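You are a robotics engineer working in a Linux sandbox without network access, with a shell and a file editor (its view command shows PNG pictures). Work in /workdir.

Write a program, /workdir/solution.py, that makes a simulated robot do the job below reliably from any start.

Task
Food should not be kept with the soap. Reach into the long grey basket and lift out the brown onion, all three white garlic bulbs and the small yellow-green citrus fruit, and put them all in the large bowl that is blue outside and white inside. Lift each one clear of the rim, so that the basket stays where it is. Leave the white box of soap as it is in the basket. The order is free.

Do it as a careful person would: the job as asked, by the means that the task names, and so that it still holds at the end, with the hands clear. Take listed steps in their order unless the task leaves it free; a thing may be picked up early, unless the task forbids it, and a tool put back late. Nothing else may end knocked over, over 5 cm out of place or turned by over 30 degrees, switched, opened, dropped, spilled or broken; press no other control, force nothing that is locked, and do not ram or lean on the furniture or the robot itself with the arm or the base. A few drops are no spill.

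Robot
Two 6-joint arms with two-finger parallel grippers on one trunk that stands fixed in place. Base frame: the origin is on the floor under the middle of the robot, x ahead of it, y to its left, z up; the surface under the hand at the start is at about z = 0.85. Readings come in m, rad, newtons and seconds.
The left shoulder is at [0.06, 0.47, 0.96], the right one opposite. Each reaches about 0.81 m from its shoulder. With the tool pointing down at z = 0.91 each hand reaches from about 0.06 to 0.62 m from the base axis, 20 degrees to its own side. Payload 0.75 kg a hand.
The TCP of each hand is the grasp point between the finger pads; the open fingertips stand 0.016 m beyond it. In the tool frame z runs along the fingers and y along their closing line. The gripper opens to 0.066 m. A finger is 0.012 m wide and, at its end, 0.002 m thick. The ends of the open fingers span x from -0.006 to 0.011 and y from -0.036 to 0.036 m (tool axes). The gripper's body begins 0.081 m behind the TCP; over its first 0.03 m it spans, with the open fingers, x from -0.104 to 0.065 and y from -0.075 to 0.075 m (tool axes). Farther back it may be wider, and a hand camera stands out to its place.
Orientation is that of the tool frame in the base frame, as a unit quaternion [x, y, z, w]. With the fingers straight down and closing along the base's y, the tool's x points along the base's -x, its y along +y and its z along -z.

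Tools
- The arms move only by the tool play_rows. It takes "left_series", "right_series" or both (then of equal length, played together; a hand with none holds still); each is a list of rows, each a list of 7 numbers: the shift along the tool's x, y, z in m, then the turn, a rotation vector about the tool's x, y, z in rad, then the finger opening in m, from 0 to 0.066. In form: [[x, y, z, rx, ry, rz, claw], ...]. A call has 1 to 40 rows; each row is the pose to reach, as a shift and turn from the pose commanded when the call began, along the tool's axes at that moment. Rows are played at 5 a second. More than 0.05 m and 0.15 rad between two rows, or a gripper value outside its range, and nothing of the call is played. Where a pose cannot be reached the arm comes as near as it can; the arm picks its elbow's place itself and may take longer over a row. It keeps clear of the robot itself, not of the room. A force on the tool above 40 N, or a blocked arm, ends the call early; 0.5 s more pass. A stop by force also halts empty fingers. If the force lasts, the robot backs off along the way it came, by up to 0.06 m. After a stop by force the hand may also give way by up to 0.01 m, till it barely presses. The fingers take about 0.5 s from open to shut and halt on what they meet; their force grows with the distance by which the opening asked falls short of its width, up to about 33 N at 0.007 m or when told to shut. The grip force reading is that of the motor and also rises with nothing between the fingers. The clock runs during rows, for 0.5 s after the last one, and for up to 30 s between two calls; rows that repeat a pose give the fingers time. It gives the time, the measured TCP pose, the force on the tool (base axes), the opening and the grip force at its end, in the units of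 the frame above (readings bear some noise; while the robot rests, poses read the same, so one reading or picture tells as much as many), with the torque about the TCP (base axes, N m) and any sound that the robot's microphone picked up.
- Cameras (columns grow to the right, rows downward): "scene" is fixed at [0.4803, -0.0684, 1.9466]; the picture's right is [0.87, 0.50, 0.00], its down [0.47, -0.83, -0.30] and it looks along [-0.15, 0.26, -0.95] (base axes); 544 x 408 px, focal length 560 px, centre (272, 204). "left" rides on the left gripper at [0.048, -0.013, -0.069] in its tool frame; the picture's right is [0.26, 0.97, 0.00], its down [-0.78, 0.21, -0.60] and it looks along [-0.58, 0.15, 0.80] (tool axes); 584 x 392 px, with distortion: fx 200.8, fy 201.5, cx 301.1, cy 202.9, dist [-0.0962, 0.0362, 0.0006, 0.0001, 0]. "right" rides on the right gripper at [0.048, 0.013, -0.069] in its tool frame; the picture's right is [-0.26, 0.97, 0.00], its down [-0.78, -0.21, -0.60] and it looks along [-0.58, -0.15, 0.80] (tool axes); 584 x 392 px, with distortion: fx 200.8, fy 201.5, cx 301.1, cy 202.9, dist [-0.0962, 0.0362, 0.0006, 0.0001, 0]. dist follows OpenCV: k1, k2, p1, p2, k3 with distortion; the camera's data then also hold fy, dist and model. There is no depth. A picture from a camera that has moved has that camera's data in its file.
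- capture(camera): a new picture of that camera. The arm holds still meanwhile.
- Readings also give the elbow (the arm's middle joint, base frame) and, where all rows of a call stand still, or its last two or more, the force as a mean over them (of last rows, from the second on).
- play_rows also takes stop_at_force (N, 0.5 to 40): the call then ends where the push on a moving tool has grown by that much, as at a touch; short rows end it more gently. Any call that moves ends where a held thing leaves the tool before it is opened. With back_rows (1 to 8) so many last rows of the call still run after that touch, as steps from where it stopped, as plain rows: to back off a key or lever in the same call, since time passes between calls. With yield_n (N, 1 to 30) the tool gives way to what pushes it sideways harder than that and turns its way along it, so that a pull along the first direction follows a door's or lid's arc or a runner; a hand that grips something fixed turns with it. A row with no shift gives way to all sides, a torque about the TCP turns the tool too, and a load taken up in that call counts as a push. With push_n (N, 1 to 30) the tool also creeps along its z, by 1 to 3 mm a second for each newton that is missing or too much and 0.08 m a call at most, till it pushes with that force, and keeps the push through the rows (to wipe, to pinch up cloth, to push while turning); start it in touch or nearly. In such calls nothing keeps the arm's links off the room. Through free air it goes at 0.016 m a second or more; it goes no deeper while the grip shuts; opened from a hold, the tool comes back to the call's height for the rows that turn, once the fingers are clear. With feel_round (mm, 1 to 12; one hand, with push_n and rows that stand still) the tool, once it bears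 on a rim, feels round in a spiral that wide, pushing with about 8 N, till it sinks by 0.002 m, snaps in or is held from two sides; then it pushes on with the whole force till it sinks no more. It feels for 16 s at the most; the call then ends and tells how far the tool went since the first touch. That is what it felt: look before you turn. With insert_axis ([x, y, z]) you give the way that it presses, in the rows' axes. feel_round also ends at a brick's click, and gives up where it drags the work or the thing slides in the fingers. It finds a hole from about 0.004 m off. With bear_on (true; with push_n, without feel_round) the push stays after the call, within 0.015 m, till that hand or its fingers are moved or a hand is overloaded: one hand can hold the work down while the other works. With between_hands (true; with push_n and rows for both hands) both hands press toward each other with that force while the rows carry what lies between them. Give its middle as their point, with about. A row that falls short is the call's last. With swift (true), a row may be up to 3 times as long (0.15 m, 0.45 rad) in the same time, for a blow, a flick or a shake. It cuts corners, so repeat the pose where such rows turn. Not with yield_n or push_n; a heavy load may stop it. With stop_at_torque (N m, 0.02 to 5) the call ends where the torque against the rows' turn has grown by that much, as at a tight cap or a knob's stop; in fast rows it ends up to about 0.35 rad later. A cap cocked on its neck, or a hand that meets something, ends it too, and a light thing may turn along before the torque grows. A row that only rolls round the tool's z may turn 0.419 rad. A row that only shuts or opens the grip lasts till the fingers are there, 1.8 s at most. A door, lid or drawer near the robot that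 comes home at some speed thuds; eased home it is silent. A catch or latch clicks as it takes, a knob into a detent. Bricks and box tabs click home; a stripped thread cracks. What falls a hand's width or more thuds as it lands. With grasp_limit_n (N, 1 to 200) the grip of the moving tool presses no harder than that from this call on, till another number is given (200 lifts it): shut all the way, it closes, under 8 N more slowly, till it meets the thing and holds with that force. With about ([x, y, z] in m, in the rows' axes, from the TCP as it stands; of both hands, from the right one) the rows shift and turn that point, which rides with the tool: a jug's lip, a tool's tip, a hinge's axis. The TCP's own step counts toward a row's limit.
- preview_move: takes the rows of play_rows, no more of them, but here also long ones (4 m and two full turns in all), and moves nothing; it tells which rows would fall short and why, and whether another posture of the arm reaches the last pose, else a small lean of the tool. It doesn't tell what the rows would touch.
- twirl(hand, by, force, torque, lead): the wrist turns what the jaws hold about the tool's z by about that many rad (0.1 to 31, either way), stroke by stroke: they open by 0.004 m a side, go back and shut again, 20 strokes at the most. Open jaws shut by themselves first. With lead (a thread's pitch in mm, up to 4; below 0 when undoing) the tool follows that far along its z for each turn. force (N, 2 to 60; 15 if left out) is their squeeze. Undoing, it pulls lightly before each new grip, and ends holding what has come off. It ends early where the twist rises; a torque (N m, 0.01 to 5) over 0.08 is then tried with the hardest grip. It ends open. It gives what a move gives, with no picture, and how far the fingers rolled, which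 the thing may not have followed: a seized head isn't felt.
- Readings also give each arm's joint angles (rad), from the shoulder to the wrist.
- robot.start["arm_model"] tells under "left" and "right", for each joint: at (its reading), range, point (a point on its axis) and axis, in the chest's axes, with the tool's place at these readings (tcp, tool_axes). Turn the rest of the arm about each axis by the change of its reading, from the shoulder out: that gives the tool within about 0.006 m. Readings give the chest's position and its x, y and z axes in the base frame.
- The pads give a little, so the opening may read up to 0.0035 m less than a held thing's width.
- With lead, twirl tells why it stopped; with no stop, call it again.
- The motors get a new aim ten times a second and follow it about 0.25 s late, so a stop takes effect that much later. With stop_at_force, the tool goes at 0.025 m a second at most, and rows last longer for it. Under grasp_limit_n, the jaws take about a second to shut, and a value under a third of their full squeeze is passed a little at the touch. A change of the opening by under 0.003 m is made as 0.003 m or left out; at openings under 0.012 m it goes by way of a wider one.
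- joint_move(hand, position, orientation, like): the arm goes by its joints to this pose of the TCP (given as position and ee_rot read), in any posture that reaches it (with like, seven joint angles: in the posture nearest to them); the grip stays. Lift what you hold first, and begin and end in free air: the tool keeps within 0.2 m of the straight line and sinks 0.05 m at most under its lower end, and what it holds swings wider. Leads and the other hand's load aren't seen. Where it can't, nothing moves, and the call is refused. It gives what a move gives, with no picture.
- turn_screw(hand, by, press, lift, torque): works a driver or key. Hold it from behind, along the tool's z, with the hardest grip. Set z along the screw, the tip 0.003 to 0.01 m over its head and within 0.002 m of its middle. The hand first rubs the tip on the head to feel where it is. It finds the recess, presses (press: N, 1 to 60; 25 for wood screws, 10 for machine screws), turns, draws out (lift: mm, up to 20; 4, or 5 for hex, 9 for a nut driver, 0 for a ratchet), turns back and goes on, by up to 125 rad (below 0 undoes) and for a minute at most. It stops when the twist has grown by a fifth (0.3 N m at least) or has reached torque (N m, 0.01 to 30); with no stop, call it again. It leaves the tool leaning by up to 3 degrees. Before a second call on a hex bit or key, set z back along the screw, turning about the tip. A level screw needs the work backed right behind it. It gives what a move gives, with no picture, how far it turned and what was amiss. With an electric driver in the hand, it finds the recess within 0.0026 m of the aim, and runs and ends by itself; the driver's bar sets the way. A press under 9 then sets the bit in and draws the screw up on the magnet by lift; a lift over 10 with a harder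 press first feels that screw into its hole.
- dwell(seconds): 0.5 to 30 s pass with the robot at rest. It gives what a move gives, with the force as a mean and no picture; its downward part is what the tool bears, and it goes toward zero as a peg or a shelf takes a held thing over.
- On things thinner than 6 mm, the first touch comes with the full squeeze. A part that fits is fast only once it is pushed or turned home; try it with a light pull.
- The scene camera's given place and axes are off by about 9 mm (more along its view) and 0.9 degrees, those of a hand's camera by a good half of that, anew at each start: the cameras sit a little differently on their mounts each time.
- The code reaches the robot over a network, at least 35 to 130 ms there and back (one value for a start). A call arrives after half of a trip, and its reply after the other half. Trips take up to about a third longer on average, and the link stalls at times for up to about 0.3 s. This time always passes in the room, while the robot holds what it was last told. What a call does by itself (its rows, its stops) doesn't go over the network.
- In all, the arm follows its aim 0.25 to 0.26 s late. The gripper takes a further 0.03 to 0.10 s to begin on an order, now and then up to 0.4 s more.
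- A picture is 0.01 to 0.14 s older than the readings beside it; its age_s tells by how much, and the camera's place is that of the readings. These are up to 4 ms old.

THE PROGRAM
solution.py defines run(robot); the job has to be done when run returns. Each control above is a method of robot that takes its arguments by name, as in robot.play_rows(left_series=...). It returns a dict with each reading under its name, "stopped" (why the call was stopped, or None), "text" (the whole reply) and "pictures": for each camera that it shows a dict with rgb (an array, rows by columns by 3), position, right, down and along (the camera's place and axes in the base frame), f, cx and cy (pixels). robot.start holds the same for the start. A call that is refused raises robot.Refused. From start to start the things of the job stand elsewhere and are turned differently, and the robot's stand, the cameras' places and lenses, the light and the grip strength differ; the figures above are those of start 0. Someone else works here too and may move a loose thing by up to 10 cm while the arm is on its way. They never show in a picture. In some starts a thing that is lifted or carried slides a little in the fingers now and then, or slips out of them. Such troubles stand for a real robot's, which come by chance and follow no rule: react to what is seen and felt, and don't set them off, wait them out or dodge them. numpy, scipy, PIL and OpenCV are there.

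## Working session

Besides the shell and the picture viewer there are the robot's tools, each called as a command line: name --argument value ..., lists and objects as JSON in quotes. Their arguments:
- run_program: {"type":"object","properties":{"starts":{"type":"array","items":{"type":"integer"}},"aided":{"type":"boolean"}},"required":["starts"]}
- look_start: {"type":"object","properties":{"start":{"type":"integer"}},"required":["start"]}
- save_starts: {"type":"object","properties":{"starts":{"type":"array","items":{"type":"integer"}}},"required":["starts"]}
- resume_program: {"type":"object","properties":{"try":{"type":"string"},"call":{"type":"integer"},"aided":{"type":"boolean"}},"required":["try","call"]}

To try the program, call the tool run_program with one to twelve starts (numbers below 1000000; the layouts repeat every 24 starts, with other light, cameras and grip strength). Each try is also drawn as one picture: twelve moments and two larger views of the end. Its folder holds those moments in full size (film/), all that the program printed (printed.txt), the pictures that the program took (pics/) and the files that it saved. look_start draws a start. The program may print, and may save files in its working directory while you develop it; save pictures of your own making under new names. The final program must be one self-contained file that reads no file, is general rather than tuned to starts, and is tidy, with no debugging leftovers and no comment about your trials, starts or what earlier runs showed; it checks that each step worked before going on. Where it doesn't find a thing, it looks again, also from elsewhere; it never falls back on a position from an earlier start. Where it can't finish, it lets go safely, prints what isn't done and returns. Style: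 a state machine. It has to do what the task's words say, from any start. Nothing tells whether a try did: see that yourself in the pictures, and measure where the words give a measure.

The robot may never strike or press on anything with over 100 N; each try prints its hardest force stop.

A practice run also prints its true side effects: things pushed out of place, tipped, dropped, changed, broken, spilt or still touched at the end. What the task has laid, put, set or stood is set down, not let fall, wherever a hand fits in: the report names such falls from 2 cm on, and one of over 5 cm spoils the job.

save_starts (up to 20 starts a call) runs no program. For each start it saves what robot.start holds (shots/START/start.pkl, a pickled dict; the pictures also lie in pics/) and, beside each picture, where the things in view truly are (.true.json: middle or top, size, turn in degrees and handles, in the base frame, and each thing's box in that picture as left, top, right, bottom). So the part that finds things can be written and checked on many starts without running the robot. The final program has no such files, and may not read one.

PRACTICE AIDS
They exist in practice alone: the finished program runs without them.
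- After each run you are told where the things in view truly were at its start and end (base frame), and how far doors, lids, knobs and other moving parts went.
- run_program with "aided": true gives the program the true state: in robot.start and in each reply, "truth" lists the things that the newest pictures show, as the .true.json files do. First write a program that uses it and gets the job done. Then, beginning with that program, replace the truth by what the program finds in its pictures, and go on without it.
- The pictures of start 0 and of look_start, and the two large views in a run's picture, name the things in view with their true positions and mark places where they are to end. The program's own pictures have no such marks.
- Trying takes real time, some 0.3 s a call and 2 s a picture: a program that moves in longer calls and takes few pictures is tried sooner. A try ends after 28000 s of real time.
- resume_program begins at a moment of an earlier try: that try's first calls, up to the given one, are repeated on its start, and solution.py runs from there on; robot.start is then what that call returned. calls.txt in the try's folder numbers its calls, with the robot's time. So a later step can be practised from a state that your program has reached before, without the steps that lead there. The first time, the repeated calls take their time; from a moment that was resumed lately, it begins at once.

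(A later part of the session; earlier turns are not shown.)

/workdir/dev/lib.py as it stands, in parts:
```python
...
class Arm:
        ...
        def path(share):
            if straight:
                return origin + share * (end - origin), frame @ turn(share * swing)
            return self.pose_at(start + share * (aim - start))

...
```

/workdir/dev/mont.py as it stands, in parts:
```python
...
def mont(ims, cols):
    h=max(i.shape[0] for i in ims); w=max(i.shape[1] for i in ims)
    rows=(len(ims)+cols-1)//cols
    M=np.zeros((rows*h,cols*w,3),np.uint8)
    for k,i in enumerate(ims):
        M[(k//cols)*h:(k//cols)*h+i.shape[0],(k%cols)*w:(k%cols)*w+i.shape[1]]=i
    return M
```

View /workdir/view/a.png

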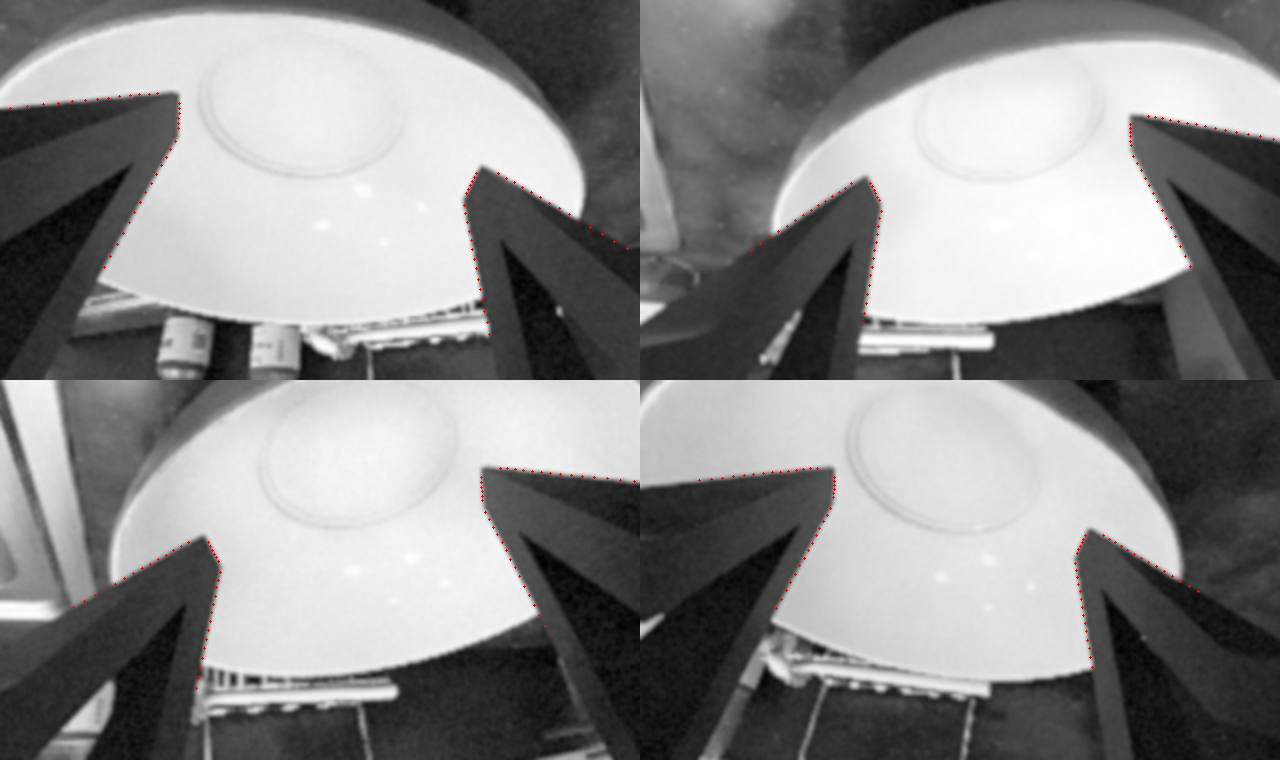

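```bash
cd /workdir; ls; wc -l src/*.py dev/*.py; cat src/a_head.py src/b_view.py
```

```text
dev
pics
runs
shots
solution.py
src
start0
view
   44 src/a_head.py
  167 src/b_view.py
  128 src/c_things.py
  132 src/d_arm.py
   29 dev/base.py
   15 dev/cam.py
   54 dev/fing.py
   23 dev/geo.py
   20 dev/kin.py
  471 dev/lib.py
    8 dev/mont.py
   19 dev/t_scene.py
   31 dev/truepose.py
 1141 total
"""Moves the onion, the three garlic bulbs and the citrus fruit from the basket to the bowl.

The scene camera gives the layout.  The hand's camera then ties the hand to the rim of the
basket or of the bowl and guides the fingers.  Lengths are in metres, angles in radians.
"""
import copy
from collections import namedtuple

import cv2
import numpy as np
from scipy import ndimage
from scipy.spatial.transform import Rotation

# The things.
COUNTER_Z = 0.85
RADIUS = {"onion": 0.028, "garlic": 0.0195, "citrus": 0.0145}
WANTED = {"citrus": 1, "onion": 1, "garlic": 3}
BASKET_RIM = (0.161, 0.072, 0.022)
BASKET_RIM_Z = 0.919
BASKET_FLOOR_Z = 0.854
SOAP_HALF = (0.044, 0.017)
SOAP_TOP_Z = 0.915
BOWL_RADIUS = 0.1245
BOWL_RIM_Z = 0.949

UP = np.array([0.0, 0.0, 1.0])


def turn(vector):
    return Rotation.from_rotvec(vector).as_matrix()


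def turn_z(angle):
    return turn(UP * angle)


def rotvec(matrix):
    return Rotation.from_matrix(matrix).as_rotvec()


def unit(vectors):
    return vectors / (np.linalg.norm(vectors, axis=-1, keepdims=True) + 1e-12)


# ---------------------------------------------------------------- pictures

class View:
    """A picture, split into brightness and colour, with its camera."""

    def __init__(self, picture):
        self.position = np.array(picture["position"], float)
        axes = np.column_stack([picture["right"], picture["down"], picture["along"]])
        self.axes = Rotation.from_matrix(axes).as_matrix()
        self.focal = np.array([picture["f"], picture.get("fy", picture["f"])])
        self.centre = np.array([picture["cx"], picture["cy"]]) - 0.5
        self.dist = np.array(picture.get("dist", np.zeros(5)), float)
        rgb = cv2.GaussianBlur(np.asarray(picture["rgb"], np.float32), (0, 0), 0.6)
        self.grey = rgb.mean(axis=2)
        self.light = np.log(self.grey + 20)
        logs = np.log(rgb + 8)
        red, yellow = logs[..., 0] - logs[..., 1], logs[..., 1] - logs[..., 2]
        neutral = (self.grey > 50) & (self.grey < 240) & (np.hypot(red, yellow) < 0.3)
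        neutral = neutral if neutral.any() else ~neutral
        self.red = red - np.median(red[neutral])
        self.yellow = yellow - np.median(yellow[neutral])
        self.hidden = np.zeros(self.grey.shape, np.float32)

    def placed(self, position, axes):
        other = copy.copy(self)
        other.position, other.axes = position, axes
        return other

    def project(self, points):
        """Pixels of points; those outside the lens's field land far off the picture."""
        local = (points - self.position) @ self.axes
        depth = np.maximum(local[..., 2], 1e-4)
        x, y = local[..., 0] / depth, local[..., 1] / depth
        r2 = np.minimum(x * x + y * y, 5.0)
        k1, k2, p1, p2, k3 = self.dist
        gain = 1 + r2 * (k1 + r2 * (k2 + r2 * k3))
        bent = np.stack([x * gain + 2 * p1 * x * y + p2 * (r2 + 2 * x * x),
                         y * gain + 2 * p2 * x * y + p1 * (r2 + 2 * y * y)], axis=-1)
        return np.clip(bent * self.focal + self.centre, -5000, 5000)

    def read(self, image, pixels):
        """Values of an image at pixels; NaN where these are off the picture or hidden."""
        masked = np.where(self.hidden > 0, np.nan, image).astype(np.float32)
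        where = [pixels[..., 1].ravel(), pixels[..., 0].ravel()]
        values = ndimage.map_coordinates(masked, where, order=1, cval=np.nan, prefilter=False)
        return values.reshape(pixels.shape[:-1])

    def hiding(self, *solids, margin=2):
        """The same view without the pixels that the given convex sets of points cover."""
        other = copy.copy(self)
        mask = np.zeros(self.grey.shape, np.uint8)
        for points in solids:
            ahead = points[(points - self.position) @ self.axes[:, 2] > 0.004]
            if len(ahead) > 2:
                hull = cv2.convexHull(np.round(self.project(ahead)).astype(np.int32))
                cv2.fillConvexPoly(mask, hull, 1)
        mask = cv2.dilate(mask, np.ones((2 * margin + 1,) * 2, np.uint8))
        other.hidden = np.maximum(self.hidden, mask)
        return other

    def evidence(self, kind):
        """An image in which food of this kind is bright against its surroundings."""
        citrus = ramp(self.yellow, 0.3, 0.8) * ramp(self.red, -0.2, -0.05)
        citrus = citrus * ramp(self.yellow - 3 * self.red, 0.0, 0.3)
        if kind == "citrus":
            return citrus
        if kind == "onion":
            orange = ramp(self.red + self.yellow, 0.14, 0.36) * ramp(self.red, 0.02, 0.08)
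            return orange * (1 - citrus)
        return 2.5 * self.light + 2.0 * np.clip(self.red + self.yellow, 0.0, 0.12)


def ramp(values, low, high):
    return np.clip((values - low) / (high - low), 0.0, 1.0)


def ground_grid(middle, half, step, z):
    """Points of a level square grid, indexed by x and y."""
    xs, ys = (np.arange(m - h, m + h + step / 2, step) for m, h in zip(middle[:2], half))
    x, y = np.meshgrid(xs, ys, indexing="ij")
    return np.stack([x, y, np.full_like(x, z)], axis=-1)


def rounded_box(half_x, half_y, corner, spacing):
    """Points round a level rectangle with round corners, and their outward normals."""
    points, normals = [], []
    for quarter in range(4):
        a, b = (half_x, half_y) if quarter % 2 == 0 else (half_y, half_x)
        side = np.arange(corner - b + spacing / 2, b - corner, spacing)
        arc = np.arange(spacing / 2, corner * np.pi / 2, spacing) / max(corner, 1e-9)
        out = np.column_stack([np.cos(arc), np.sin(arc), 0 * arc])
        spin = turn_z(quarter * np.pi / 2).T
        points += [np.column_stack([0 * side + a, side, 0 * side]) @ spin,
                   ([a - corner, b - corner, 0] + corner * out) @ spin]
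        normals += [np.tile(spin[0], (len(side), 1)), out @ spin]
    return np.concatenate(points), np.concatenate(normals)


def ball_outline(view, centres, count):
    """Unit vectors across the line of sight, all round each centre."""
    sight = unit(centres - view.position)
    first = unit(np.cross(sight, view.axes[:, 1]))
    second = np.cross(sight, first)
    angles = np.linspace(0, 2 * np.pi, count, endpoint=False)[:, None]
    return first[..., None, :] * np.cos(angles) + second[..., None, :] * np.sin(angles)


Outline = namedtuple("Outline", "points normals image line contrast")
Fit = namedtuple("Fit", "values support seen")


def find_edges(view, outline, reach):
    """Pixels of the edges (or light lines) nearest an outline, with normals and weights."""
    pixels = view.project(outline.points)
    tangents = np.cross(outline.normals, UP) if outline.line is not None else None
    stride = view.project(outline.points + 0.001 * outline.normals) - pixels
    normals = unit(stride)
    if tangents is not None:
        along = unit(view.project(outline.points + 0.001 * tangents) - pixels)
        normals = unit(stride - along * np.sum(stride * along, axis=1, keepdims=True))
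    offsets = np.arange(-reach, reach + 0.25, 0.5)
    probes = pixels[:, None] + offsets[:, None] * normals[:, None]
    gap = np.full(len(pixels), 1.5)
    if outline.line:
        gap = np.clip(np.sum(stride * normals, axis=1) * outline.line * 1000, 2.0, 14.0)
    aside = (gap[:, None] * normals)[:, None]
    inner, outer = (view.read(outline.image, probes + s * aside) for s in (-1, 1))
    if outline.line:
        middle = sum(view.read(outline.image, probes + s * aside) for s in (-0.3, 0, 0.3)) / 3
        response = np.minimum(middle - 0.5 * (inner + outer), 2.5 * (middle - np.fmax(inner, outer)))
    else:
        response = inner - outer
    seen = np.isfinite(response[:, len(offsets) // 2])
    response = np.nan_to_num(response, nan=-1.0)
    best = np.argmax(response * (1 - 0.4 * (offsets / reach) ** 2), axis=1)
    rows = np.arange(len(pixels))
    weights = ramp(response[rows, best] / outline.contrast, 0.4, 1.0) * seen
    return probes[rows, best], normals, weights, seen


def fit_outlines(model, start, spread, reaches, prior=None, noise=4.0):
    """Fits values so that model(values), a view and its outlines, lies on the picture's edges."""
    values, spread = np.array(start, float), np.array(spread, float)
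    prior = values.copy() if prior is None else prior

    def pixels_at(trial):
        view, outlines = model(trial)
        return view.project(np.concatenate([o.points for o in outlines]))

    for reach in reaches:
        view, outlines = model(values)
        found = [find_edges(view, outline, reach) for outline in outlines]
        edges, normals, weights, seen = (np.concatenate(part) for part in zip(*found))
        pixels = pixels_at(values)
        slopes = np.column_stack([np.sum((pixels_at(values + step) - pixels) * normals, axis=1)
                                  for step in np.diag(spread * 0.01)]) * 100
        misses = np.sum((edges - pixels) * normals, axis=1)
        change = np.zeros(len(values))
        for width in np.geomspace(reach, max(0.25 * reach, 0.8), 5):
            trust = weights / (1 + ((misses - slopes @ change) / width) ** 2) ** 2 / noise ** 2
            change = np.linalg.solve(slopes.T @ (slopes * trust[:, None]) + np.eye(len(values)),
                                     slopes.T @ (misses * trust) + (prior - values) / spread)
        values += change * spread
    agree = weights * (np.abs(misses - slopes @ change) < 0.5 * reach)
    return Fit(values, agree.sum() / max(seen.sum(), 1), seen.mean())
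```

```bash
cd /workdir; cat src/c_things.py src/d_arm.py
```

```text
# ---------------------------------------------------------------- finding things

COUNTER_MIDDLE, COUNTER_HALF = (0.52, 0.08), (0.46, 0.52)


class Flat:
    """A thing whose level top outline is known; its pose is x, y and yaw."""

    def __init__(self, pose, size=1.0):
        self.pose, self.size = np.array(pose, float), size
        self.centre = np.array([pose[0], pose[1], self.TOP])
        self.axes = turn_z(pose[2])

    def local(self, points):
        return (points - self.centre) @ self.axes

    def outline(self, view):
        points, normals = self.SHAPE
        return Outline(self.centre + self.size * points @ self.axes.T, normals @ self.axes.T,
                       view.light, self.LINE, self.CONTRAST)

    @classmethod
    def find(cls, view, middle=COUNTER_MIDDLE, half=COUNTER_HALF):
        """Tries the outline at every place and turn, then fits the best; None if none fits."""
        step = 0.002
        grid = ground_grid(middle, half, step, cls.TOP)
        plan = view.read(view.light, view.project(grid))
        maps = cls.edge_maps(plan)
        trials = []
        for yaw in cls.YAWS:
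            points, normals = (part @ turn_z(yaw).T for part in cls.SHAPE)
            size = int(np.abs(points).max() / step) + 2
            cells = np.round(points[:, :2] / step).astype(int) + size
            score = 0
            for image, weights in zip(maps, cls.edge_weights(normals)):
                kernel = np.zeros((2 * size + 1,) * 2, np.float32)
                np.add.at(kernel, tuple(cells.T), weights)
                score = score + cv2.filter2D(image, -1, kernel, borderType=cv2.BORDER_CONSTANT)
            best = np.unravel_index(np.argmax(score), score.shape)
            trials.append((score[best], *grid[best][:2], yaw))
        fits = [fit_outlines(lambda v: (view, [cls(v[:3], v[3]).outline(view)]), (*trial[1:], 1.0),
                             (0.02, 0.02, 0.2, 0.02), (5, 4, 3, 2, 2), noise=2.0)
                for trial in sorted(trials, reverse=True)[:3]]
        fit = max(fits, key=lambda f: f.support * f.seen)
        found = cls(fit.values[:3], fit.values[3])
        found.fit = fit
        return found if fit.support > cls.SUPPORT and fit.seen > 0.5 else None

    @staticmethod
    def edge_maps(plan):
        slopes = np.nan_to_num(np.gradient(cv2.GaussianBlur(plan, (0, 0), 1.0)))
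        return list((slopes / (np.hypot(*slopes) + 0.05)).astype(np.float32))

    @staticmethod
    def edge_weights(normals):
        return [-normals[:, 0], -normals[:, 1]]


class Bowl(Flat):
    TOP, LINE, CONTRAST, SUPPORT = BOWL_RIM_Z, 0.0, 0.3, 0.7
    SHAPE = rounded_box(BOWL_RADIUS, BOWL_RADIUS, BOWL_RADIUS, 0.005)
    YAWS = (0.0,)


class Soap(Flat):
    TOP, LINE, CONTRAST, SUPPORT = SOAP_TOP_Z, 0.0, 0.12, 0.6
    SHAPE = rounded_box(*SOAP_HALF, 0.0, 0.003)
    YAWS = np.radians(np.arange(0, 180, 6))

    def corners(self):
        signs = np.array([(x, y, z) for x in (-1, 1) for y in (-1, 1) for z in (-1, 0)])
        return self.centre + signs * [*SOAP_HALF, SOAP_TOP_Z - BASKET_FLOOR_Z] @ self.axes.T


class Basket(Flat):
    TOP, LINE, CONTRAST, SUPPORT = BASKET_RIM_Z, 0.006, 0.15, 0.6
    SHAPE = rounded_box(*BASKET_RIM, 0.005)
    YAWS = np.radians(np.arange(0, 180, 2))

    @staticmethod
    def edge_maps(plan):
        disc = cv2.getStructuringElement(cv2.MORPH_ELLIPSE, (7, 7))
        lines = cv2.morphologyEx(np.nan_to_num(plan, nan=9.0), cv2.MORPH_TOPHAT, disc)
        lines = np.where(np.isnan(plan), 0, ramp(lines, 0.08, 0.3)).astype(np.float32)
        return [cv2.GaussianBlur(lines, (0, 0), 1.0) - cv2.GaussianBlur(lines, (0, 0), 5.0)]

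    @staticmethod
    def edge_weights(normals):
        return [np.ones(len(normals))]


def ball_scores(view, kind, centres):
    """How well a ball of this kind of food at each centre matches the picture, up to 1."""
    spokes = ball_outline(view, centres, 20) * RADIUS[kind]
    image = view.evidence(kind)
    core, inner, outer = (view.read(image, view.project(centres[..., None, :] + share * spokes))
                          for share in (0.3, 0.72, 1.3))
    contrast = np.clip(np.minimum(inner, core + 0.3) - outer, -1, 1)
    seen = np.isfinite(contrast).sum(axis=-1)
    return np.nansum(contrast, axis=-1) / np.maximum(seen, 13)


def find_balls(view, kind, grid, least):
    """Centres on the grid that match this kind of food, the best first, with their scores."""
    scores = ball_scores(view, kind, grid)
    found = []
    while len(found) < 8 and scores.max() > least:
        best = np.unravel_index(np.argmax(scores), scores.shape)
        found.append((grid[best], scores[best]))
        scores[np.linalg.norm(grid - grid[best], axis=-1) < 1.5 * RADIUS[kind]] = -1
    return found


def fit_ball(view, kind, centre, height_spread):
    """Fits centre and radius of a piece of food to its outline."""
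    image = view.evidence(kind)

    def model(values):
        spokes = ball_outline(view, values[:3], 48)
        cone = values[3] / np.sqrt(1 - (values[3] / np.linalg.norm(values[:3] - view.position)) ** 2)
        return view, [Outline(values[:3] + cone * spokes, spokes, image, None, 0.3)]

    size = view.focal[0] * RADIUS[kind] / np.linalg.norm(centre - view.position)
    reaches = [max(2.0, share * size) for share in (0.4, 0.3, 0.2, 0.2)]
    spread = (0.02, 0.02, height_spread, 0.04 * RADIUS[kind])
    return fit_outlines(model, (*centre, RADIUS[kind]), spread, reaches)


# ---------------------------------------------------------------- the arms

UPPER_ARM = np.array([0.05955, 0.0, 0.3])
FOREARM, HAND = 0.3, 0.1998
JOINT_LIMITS = np.array([(-1.9, 1.9), (-1.2, 1.2), (0.36, 2.7), (-1.3, 1.3), (0.25, 2.15), (-2.9, 2.9)])
OPEN = 0.066


def turn_y(angle):
    return turn(np.array([0.0, angle, 0.0]))


def lean(heading, tilt, roll):
    """Tool axes with the fingers down, swung out towards heading by tilt and rolled."""
    return turn_z(heading) @ turn_y(-tilt) @ turn_z(roll) @ np.diag([-1.0, 1.0, -1.0])


class Blocked(Exception):
    """A move ended early or could not be made."""


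class Arm:
    """One arm, in terms of its own readings; it makes up for the play that friction causes."""

    def __init__(self, robot, side):
        self.robot, self.side = robot, side
        self.sign = 1 if side == "left" else -1
        model = robot.start["arm_model"][side]
        self.shoulder = np.add(robot.start["chest position"], model["point"][1])
        self.opening = OPEN
        self.command = None
        self.lag = np.zeros((2, 6))
        self.note(robot.start)

    def note(self, reply):
        self.position = np.array(reply[self.side + "_position"])
        self.axes = Rotation.from_quat(reply[self.side + "_ee_rot"]).as_matrix()
        self.width = reply[self.side + "_grip_width"]
        self.force = np.array(reply[self.side + "_ft_force"])
        flip = -self.sign
        self.joints = np.delete(reply[self.side + "_joint angles"], 2) * [flip, 1, 1, flip, 1, flip]

    def heading(self, point):
        return np.arctan2(point[1] - self.shoulder[1], point[0] - self.shoulder[0])

    def pose_at(self, joints):
        upper = turn_z(joints[0]) @ turn_y(joints[1])
        fore = upper @ turn_y(joints[2])
        axes = fore @ turn_z(joints[3]) @ turn_y(joints[4]) @ turn_z(joints[5])
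        return self.shoulder + upper @ UPPER_ARM + FOREARM * fore[:, 2] + HAND * axes[:, 2], axes

    def joints_for(self, position, axes):
        """Joint angles, elbow up, for one pose or for many; NaN where out of reach."""
        wrist = position - HAND * axes[..., 2] - self.shoulder
        upper, crook = np.linalg.norm(UPPER_ARM), np.arctan2(UPPER_ARM[0], UPPER_ARM[2])
        cosine = (np.sum(wrist ** 2, axis=-1) - upper ** 2 - FOREARM ** 2) / (2 * upper * FOREARM)
        bend = np.arccos(np.where(np.abs(cosine) <= 1, cosine, np.nan))
        waist = np.arctan2(wrist[..., 1], wrist[..., 0])
        slope = (np.arctan2(np.hypot(wrist[..., 0], wrist[..., 1]), wrist[..., 2])
                 - np.arctan2(FOREARM * np.sin(bend), upper + FOREARM * np.cos(bend)))
        pitch = slope + bend
        fore = np.stack([np.cos(waist) * np.sin(pitch), np.sin(waist) * np.sin(pitch), np.cos(pitch)], -1)
        aside = np.stack([-np.sin(waist), np.cos(waist), 0 * waist], -1)
        local = np.stack([np.cross(aside, fore), aside, fore], axis=-2) @ axes
        return np.stack([waist, slope - crook, bend + crook,
                         np.arctan2(local[..., 1, 2], local[..., 0, 2]),
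                         np.arccos(np.clip(local[..., 2, 2], -1, 1)),
                         np.arctan2(local[..., 2, 1], -local[..., 2, 0])], axis=-1)

    def reaches(self, position, axes):
        joints = self.joints_for(position, axes)
        return np.all((joints > JOINT_LIMITS[:, 0]) & (joints < JOINT_LIMITS[:, 1]), axis=-1)

    def synchronise(self):
        """Commands the present pose outright, so that later rows count from a known command."""
        self.command = self.pose_at(self.joints + self.lag.mean(axis=0))
        self.note(self.robot.joint_move(
            hand=self.side, position=self.command[0].tolist(),
            orientation=Rotation.from_matrix(self.command[1]).as_quat().tolist()))

    def play(self, poses, **options):
        """Plays the poses as rows; raises Blocked where the call ends early."""
        origin, frame = self.command
        rows = [[*((p - origin) @ frame).tolist(), *rotvec(frame.T @ axes).tolist(), float(self.opening)]
                for p, axes in poses]
        reply = self.robot.play_rows(**{self.side + "_series": rows}, **options)
        self.note(reply)
        self.command = poses[-1]
        if reply["stopped"] or "out of reach" in reply["text"]:
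            self.command = self.pose_at(self.joints)
            print(reply["text"])
            raise Blocked(reply["stopped"] or "out of reach")

    def move(self, position, axes, straight=True, pace=0.025, **options):
        """Goes to a pose along a straight line, or else evenly in the joints."""
        goal = self.joints_for(position, axes)
        if np.isnan(goal).any():
            raise Blocked("out of reach")
        before, start = self.joints, self.joints_for(*self.command)
        aim = np.where(np.abs(goal - before) < 0.0015, start,
                       goal + np.where(goal > before, self.lag[1], self.lag[0]))
        aim[2] = max(aim[2], JOINT_LIMITS[2, 0] - 0.05)
        (origin, frame), (end, end_axes) = self.command, self.pose_at(aim)
        swing = rotvec(frame.T @ end_axes)

        def path(share):
            if straight:
                return origin + share * (end - origin), frame @ turn(share * swing)
            return self.pose_at(start + share * (aim - start))

        length = np.linalg.norm(np.diff([path(s)[0] for s in np.linspace(0, 1, 9)], axis=0), axis=1).sum()
        count = int(max(length / pace, np.linalg.norm(swing) / 0.085)) + 2
        shares = np.linspace(0, 1, count + 1)[1:]
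        poses = [path(s - 0.35 * np.sin(2 * np.pi * s) / (2 * np.pi)) for s in shares]
        for first in range(0, count, 20):
            self.play(poses[first:first + 20], **options)
        moved = self.joints - before
        self.lag[0] = np.where(moved < -0.006, aim - self.joints, self.lag[0])
        self.lag[1] = np.where(moved > 0.006, aim - self.joints, self.lag[1])

    def settle(self, position, axes, tolerance, **options):
        """Moves, and corrects till the readings are within the tolerance."""
        for _ in range(3):
            self.move(position, axes, **options)
            if np.linalg.norm(self.position - position) < tolerance:
                break

    def grip(self, opening, rows=2, **options):
        self.opening = opening
        self.play([self.command] * rows, **options)
```

```bash
cd /workdir; cat dev/geo.py dev/fing.py dev/t_scene.py dev/mont.py; tail -60 solution.py
```

```text
import sys; sys.path.insert(0,'dev')
from lib import *
from kin import Rz,Ry
DOWN=np.diag([-1.,1,-1])
def gripper(w,side=-1):
    h=w/2;P=[]
    for s in np.r_[np.linspace(0,0.064,9),0.074,0.084]:
        hx=0.004+0.36*s if s<0.065 else 0.022; t=min(s,0.064)
        for y in (h+0.08*t,h+0.003+0.35*t):
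            for x in (-hx,0,hx): P+=[(x,y,0.016-s),(x,-y,0.016-s)]
    for z in(-0.068,-0.08,-0.093):
        for y in np.linspace(-0.073,0.073,13):
            hx=np.interp(abs(y),[0.02,0.073],[0.033,0.019]); P+=[(hx,y,z),(-hx,y,z),(0,y,z)]
    for x,z in((0.043,-0.075),(0.055,-0.066),(0.065,-0.079),(0.053,-0.088),(0.037,-0.077)):
        for y in(0.006,0.023): P.append((x,side*y,z))
    for x,z in((-0.06,-0.103),(-0.088,-0.094),(-0.104,-0.105),(-0.113,-0.13)):
        for y in(-0.021,0,0.021): P.append((x,y,z))
    return np.array(P)
PROF=np.array([(0,0.858),(0.044,0.858),(0.055,0.862),(0.066,0.868),(0.078,0.878),(0.088,0.888),(0.098,0.898),(0.105,0.908),(0.111,0.918),(0.116,0.93),(0.120,0.95),(0.125,0.95),(0.122,0.935),(0.109,0.905),(0.06,0.85)])
st=0.001; rr=np.arange(0,0.3,st); zz=np.arange(0.84,1.15,st)
m=np.zeros((len(rr),len(zz)),np.uint8); cv2.fillPoly(m,[np.round(np.c_[(np.r_[PROF[:,1],0.85]-0.84)/st,np.r_[PROF[:,0],0]/st]).astype(np.int32)],1)
SD=(ndimage.distance_transform_edt(1-m)-ndimage.distance_transform_edt(m))*st
def bowl_d(P): return ndimage.map_coordinates(SD,[np.hypot(P[...,0],P[...,1])/st,(P[...,2]-0.84)/st],order=1,mode='nearest')
import sys,time,glob; sys.path.insert(0,'dev')
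from lib import *
from mont import mont
import pickle,json
from PIL import Image
np.set_printoptions(precision=4,suppress=True,linewidth=200)
def loadpic(f):
    d=json.load(open(f[:-4]+'.json')); d['rgb']=np.array(Image.open(f).convert('RGB')); return d
def mount(st,h):
    v=View(st['pictures'][h]); R=Rotation.from_quat(st[h+'_ee_rot']).as_matrix()
    return R.T@(v.position-st[h+'_position']),R.T@v.axes
sets=[]
for s,h in((22,'left'),(22,'right'),(20,'left'),(9,'left'),(9,'right'),(11,'left')):
    fs=sorted(glob.glob(f'runs/007_start{s}/pics/*_{h}.png'))[1:3]; m=mount(pickle.load(open(f'shots/{s}/start.pkl','rb')),h)
    sets.append([(View(loadpic(f)).placed(*m),w) for f,w in zip(fs,(0.066,0.035))])
for s in(1,3):
    L=pickle.load(open(f'runs/006_start{s}/log.pkl','rb')); sets.append([(View(L[12]['pic']).placed(*mount(pickle.load(open(f'shots/{s}/start.pkl','rb')),'left')),0.066)])
def edges(w,g):
    hx,ey,ax,ay,bx,by,to=g; out=[]
    for sg in(-1,1):
        y=w/2+ey
        a=np.array([-hx,sg*y,0.016]); b=np.array([hx,sg*y,0.016]); b2=b+[0,sg*to,0]
        for p,q,t in((a,b,np.linspace(.2,.8,6)),(a,a+np.array([-ax,sg*ay,-1])*0.03,np.linspace(.05,1,14)),(b2,b2+np.array([bx,sg*by,-1])*0.03,np.linspace(.08,1,14))):
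            out.append((p+t[:,None]*(q-p),unit(q-p),np.array([0,sg*(y+0.003),0.0])))
    return out
def outl(v,w,g):
    P=[];N=[]
    for p,t,inner in edges(w,g):
        n=unit(np.cross(t,p-v.position)); n*=np.sign(np.sum(n*(inner-p),1))[:,None]; P.append(p);N.append(n)
    return Outline(np.concatenate(P),np.concatenate(N),v.grey/255,None,0.3)
def mv(v,x): return v.placed(v.position+x[:3],turn(x[3:6])@v.axes)
g=np.array([0.0045,0.0,0.36,0.06,0.33,0.25,0.001]); X=np.zeros((len(sets),6))
from scipy.optimize import least_squares
for it in range(4):
  for i,S in enumerate(sets):
    v,w=S[0]
    X[i]=fit_outlines(lambda x:(mv(v,x),[outl(mv(v,x),w,g)]),X[i],[.006]*3+[.008]*3,(30,20,10,6,4) if it==0 else (4,3),prior=np.zeros(6),noise=1.5).values
  obs=[[find_edges(mv(v,X[i]),outl(mv(v,X[i]),w,g),6 if it<2 else 3) for v,w in S] for i,S in enumerate(sets)]
  def res(z):
    g=z[:7];X=z[7:].reshape(-1,6);r=[(X/([.005]*3+[.007]*3)).ravel()]
    for i,S in enumerate(sets):
        for (v,w),(e,n,wt,_) in zip(S,obs[i]):
            u=mv(v,X[i]); r.append(np.sum((u.project(outl(u,w,g).points)-e)*n,1)*wt)
    return np.concatenate(r)
  s=least_squares(res,np.r_[g,X.ravel()],loss='soft_l1',f_scale=0.7,x_scale=0.01,max_nfev=15); g=s.x[:7];X=s.x[7:].reshape(-1,6)
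  print(g,np.sqrt(np.mean(s.fun**2)))
print((X*1000).round(1))
ims=[]
for i in(0,1,4,5):
  for v,w in sets[i][:1]:
    u=mv(v,X[i]); im=cv2.cvtColor(cv2.resize((255*(v.grey/255)**.6).astype(np.uint8)[100:290,130:450],None,fx=2,fy=2),cv2.COLOR_GRAY2BGR)
    for p in u.project(outl(u,w,g).points): cv2.circle(im,tuple(((p+.5-[130,100])*2).astype(int)),1,(0,0,255),-1)
    ims.append(im)
cv2.imwrite('view/a.png',mont(ims,2))
import sys,time; sys.path.insert(0,'dev')
from lib import *
import pickle,json
np.set_printoptions(precision=1,suppress=True,linewidth=200)
for s in range(int(sys.argv[1]),int(sys.argv[2])):
    st=pickle.load(open(f'shots/{s}/start.pkl','rb')); T=json.load(open(f'shots/{s}/pics/000_scene.true.json'))['things']
    g=lambda n:[np.array(o.get('top') or o['centre']) for o in T if n in o['name']]
    t=time.time(); v=View(st['pictures']['scene'])
    B=Basket.find(v); W=Bowl.find(v)
    if B is None or W is None: print(s,B,W); continue
    S=Soap.find(v,B.centre,(0.2,0.2)); e=(B.centre-g('basket')[0])[:2]
    rel=lambda p,n:min([(p-q)[:2]-e for q in g(n)],key=np.linalg.norm)*1000
    out=[s,e*1000,round(np.degrees(B.pose[2])-90,1),'%.2f'%B.fit.support,'bowl',rel(W.centre,'bowl'),'%.2f'%W.fit.support]
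    if S: out+=['soap',rel(S.centre,'soap'),'%.2f'%S.fit.support]; v=v.hiding(S.corners(),margin=1)
    for k,n in(('onion','onion'),('citrus','cala'),('garlic','garlic')):
        for c,sc in find_balls(v,k,ground_grid(B.centre,(0.09,0.17),0.003,BASKET_FLOOR_Z+RADIUS[k]*.9),0.72):
            f=fit_ball(v,k,c,0.001); r=rel(f.values[:3],n)
            out+=[k[0],r.round() if np.abs(r).max()<10 else 'X','%.2f/%.1f'%(sc,f.support)]
    print(*out,'%.1fs'%(time.time()-t))
import cv2, numpy as np, sys
def mont(ims, cols):
    h=max(i.shape[0] for i in ims); w=max(i.shape[1] for i in ims)
    rows=(len(ims)+cols-1)//cols
    M=np.zeros((rows*h,cols*w,3),np.uint8)
    for k,i in enumerate(ims):
        M[(k//cols)*h:(k//cols)*h+i.shape[0],(k%cols)*w:(k%cols)*w+i.shape[1]]=i
    return M
        aim = np.where(np.abs(goal - before) < 0.0015, start,
                       goal + np.where(goal > before, self.lag[1], self.lag[0]))
        aim[2] = max(aim[2], JOINT_LIMITS[2, 0] - 0.05)
        (origin, frame), (end, end_axes) = self.command, self.pose_at(aim)
        swing = rotvec(frame.T @ end_axes)

        def path(share):
            if straight:
                return origin + share * (end - origin), frame @ turn(share * swing)
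            return self.pose_at(start + share * (aim - start))

        length = np.linalg.norm(np.diff([path(s)[0] for s in np.linspace(0, 1, 9)], axis=0), axis=1).sum()
        count = int(max(length / pace, np.linalg.norm(swing) / 0.085)) + 2
        shares = np.linspace(0, 1, count + 1)[1:]
        poses = [path(s - 0.35 * np.sin(2 * np.pi * s) / (2 * np.pi)) for s in shares]
        for first in range(0, count, 20):
            self.play(poses[first:first + 20], **options)
        moved = self.joints - before
        self.lag[0] = np.where(moved < -0.006, aim - self.joints, self.lag[0])
        self.lag[1] = np.where(moved > 0.006, aim - self.joints, self.lag[1])

    def settle(self, position, axes, tolerance, **options):
        """Moves, and corrects till the readings are within the tolerance."""
        for _ in range(3):
            self.move(position, axes, **options)
            if np.linalg.norm(self.position - position) < tolerance:
                break

    def grip(self, opening, rows=2, **options):
        self.opening = opening
        self.play([self.command] * rows, **options)


import pickle
def run(robot):
    T=robot.start['truth']; g=lambda n:[np.array(o.get('top') or o['centre']) for o in T if n in o['name']]
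    arms={s:Arm(robot,s) for s in('left','right')}; log=[]
    def shot(a,tag):
        pic=robot.capture(camera=a.side)['pictures'][a.side]
        log.append(dict(tag=tag,side=a.side,pic=pic,p=a.position,R=a.axes,w=a.width,q=a.joints,truth=T))
    def park(a):
        p=np.array([0.28,0.42*a.sign,1.13]); a.move(p,lean(a.heading(p),0.1,0),straight=False,pace=0.04)
    for a in arms.values(): a.synchronise(); park(a)
    bowl=g('bowl')[0]; errs=[]
    for a in arms.values():
        h=a.heading(bowl); p=bowl*[1,1,0]+turn_z(h)@[-0.11,0,1.0]; R=lean(h,0.44,0)
        if not a.reaches(p,R): continue
        a.move(p+[0,0,0.03]-R[:,2]*0.03,R,straight=False,pace=0.04); a.move(p,R); shot(a,'bowl')
        a.grip(0.035,3); shot(a,'bowl'); a.grip(OPEN,3)
        a.move(p+[0,0,0.03]-R[:,2]*0.03,R)
        for c,roll in ((g('onion')[0],0),(g('cala')[0],0.7),(g('garlic')[0],-0.9)):
            h=a.heading(c); R=next((R for R in (lean(h,t,roll) for t in np.arange(0.1,0.6,0.1)) if a.reaches(c-R[:,2]*0.075,R)),None)
            if R is None or (a.side=='right' and roll<0): continue
            for k,d in enumerate((0.16,0.11,0.08)):
                a.move(c-R[:,2]*d,R,straight=k>0,pace=0.03); errs.append(((a.position-c+R[:,2]*d)*1000).round(1).tolist())
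                if k: shot(a,('basket',c))
            a.move(c-R[:,2]*0.16,R)
        park(a)
    print(errs)
    pickle.dump(log,open('log.pkl','wb'))
```

View /workdir/start0/pics/000_scene.png

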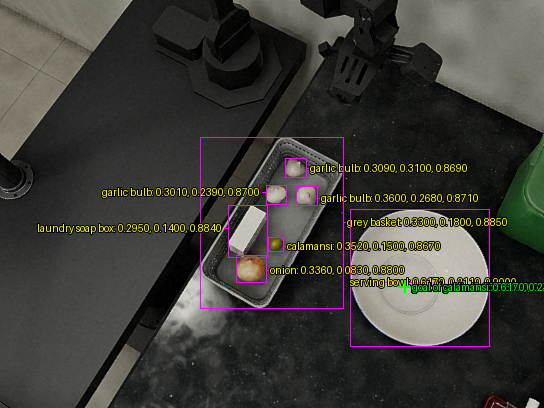

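```bash
cd /workdir; cat > dev/t_show.py <<'E'
import sys; sys.path.insert(0,'dev')
from lib import *
from mont import mont
import pickle
L=pickle.load(open('runs/007_start22/log.pkl','rb'))
print([(l['tag'] if isinstance(l['tag'],str) else 'b',l['side']) for l in L])
ims=[cv2.cvtColor(np.asarray(l['pic']['rgb'],np.uint8),cv2.COLOR_RGB2BGR) for l in L]
cv2.imwrite('view/a.png',mont([ims[i] for i in (0,2,3,4,5,len(ims)-1)],3))
E
python3 dev/t_show.py; cat runs/007_start22/calls.txt | head -20; python3 -c "
import json;print(json.dumps(json.load(open('/workdir/shots/0/pics/000_scene.true.json'))['things']))"
```

```text
[('bowl', 'left'), ('bowl', 'left'), ('b', 'left'), ('b', 'left'), ('b', 'left'), ('b', 'left'), ('b', 'left'), ('b', 'left'), ('bowl', 'right'), ('bowl', 'right'), ('b', 'right'), ('b', 'right'), ('b', 'right'), ('b', 'right')]
1 0.8 s joint_move
2 3.3 s play_rows
3 4.0 s joint_move
4 6.4 s play_rows
5 9.6 s play_rows
6 11.0 s play_rows
7 11.0 s capture
8 12.3 s play_rows
9 12.4 s capture
10 13.7 s play_rows
11 15.4 s play_rows
12 18.1 s play_rows
13 19.4 s play_rows
14 19.5 s capture
15 20.4 s play_rows
16 20.4 s capture
17 22.0 s play_rows
18 24.7 s play_rows
19 25.9 s play_rows
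20 25.9 s capture
[{"name": "onion", "centre": [0.336, 0.083, 0.88], "size": [0.058, 0.058, 0.055], "yaw": -93.0, "tilt": 17, "foot_top_z": [0.843, 0.918], "box": [236, 255, 266, 282]}, {"name": "serving bowl", "top": [0.617, 0.211, 0.858], "size": [0.088, 0.088], "yaw": 79.0}, {"name": "garlic bulb", "centre": [0.309, 0.31, 0.869], "size": [0.042, 0.042, 0.038], "yaw": 1.0, "tilt": 35, "foot_top_z": [0.837, 0.9], "box": [285, 158, 306, 177]}, {"name": "garlic bulb", "centre": [0.301, 0.239, 0.87], "size": [0.042, 0.042, 0.038], "yaw": -92.0, "tilt": 21, "foot_top_z": [0.842, 0.899], "box": [266, 185, 286, 204]}, {"name": "garlic bulb", "centre": [0.36, 0.268, 0.871], "size": [0.042, 0.042, 0.038], "yaw": -40.0, "tilt": 16, "foot_top_z": [0.845, 0.897], "box": [296, 186, 317, 205]}, {"name": "calamansi", "centre": [0.352, 0.15, 0.867], "size": [0.03, 0.03, 0.031], "yaw": -90.0, "tilt": 52, "foot_top_z": [0.841, 0.892], "box": [268, 237, 283, 251]}, {"name": "grey basket", "centre": [0.33, 0.18, 0.885], "size": [0.321, 0.142, 0.07], "yaw": -90.0, "tilt": 0, "foot_top_z": [0.85, 0.92], "box": [200, 137, 343, 308]}, {"name": "laundry soap box", "centre": [0.295, 0.14, 0.884], "size": [0.088, 0.034, 0.061], "yaw": -90.0, "tilt": 0, "foot_top_z": [0.854, 0.915], "box": [228, 205, 267, 257]}, {"name": "serving bowl", "centre": [0.617, 0.211, 0.9], "size": [0.25, 0.246, 0.1], "yaw": 79.0, "tilt": 0, "foot_top_z": [0.85, 0.95], "box": [350, 209, 489, 346]}]
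```

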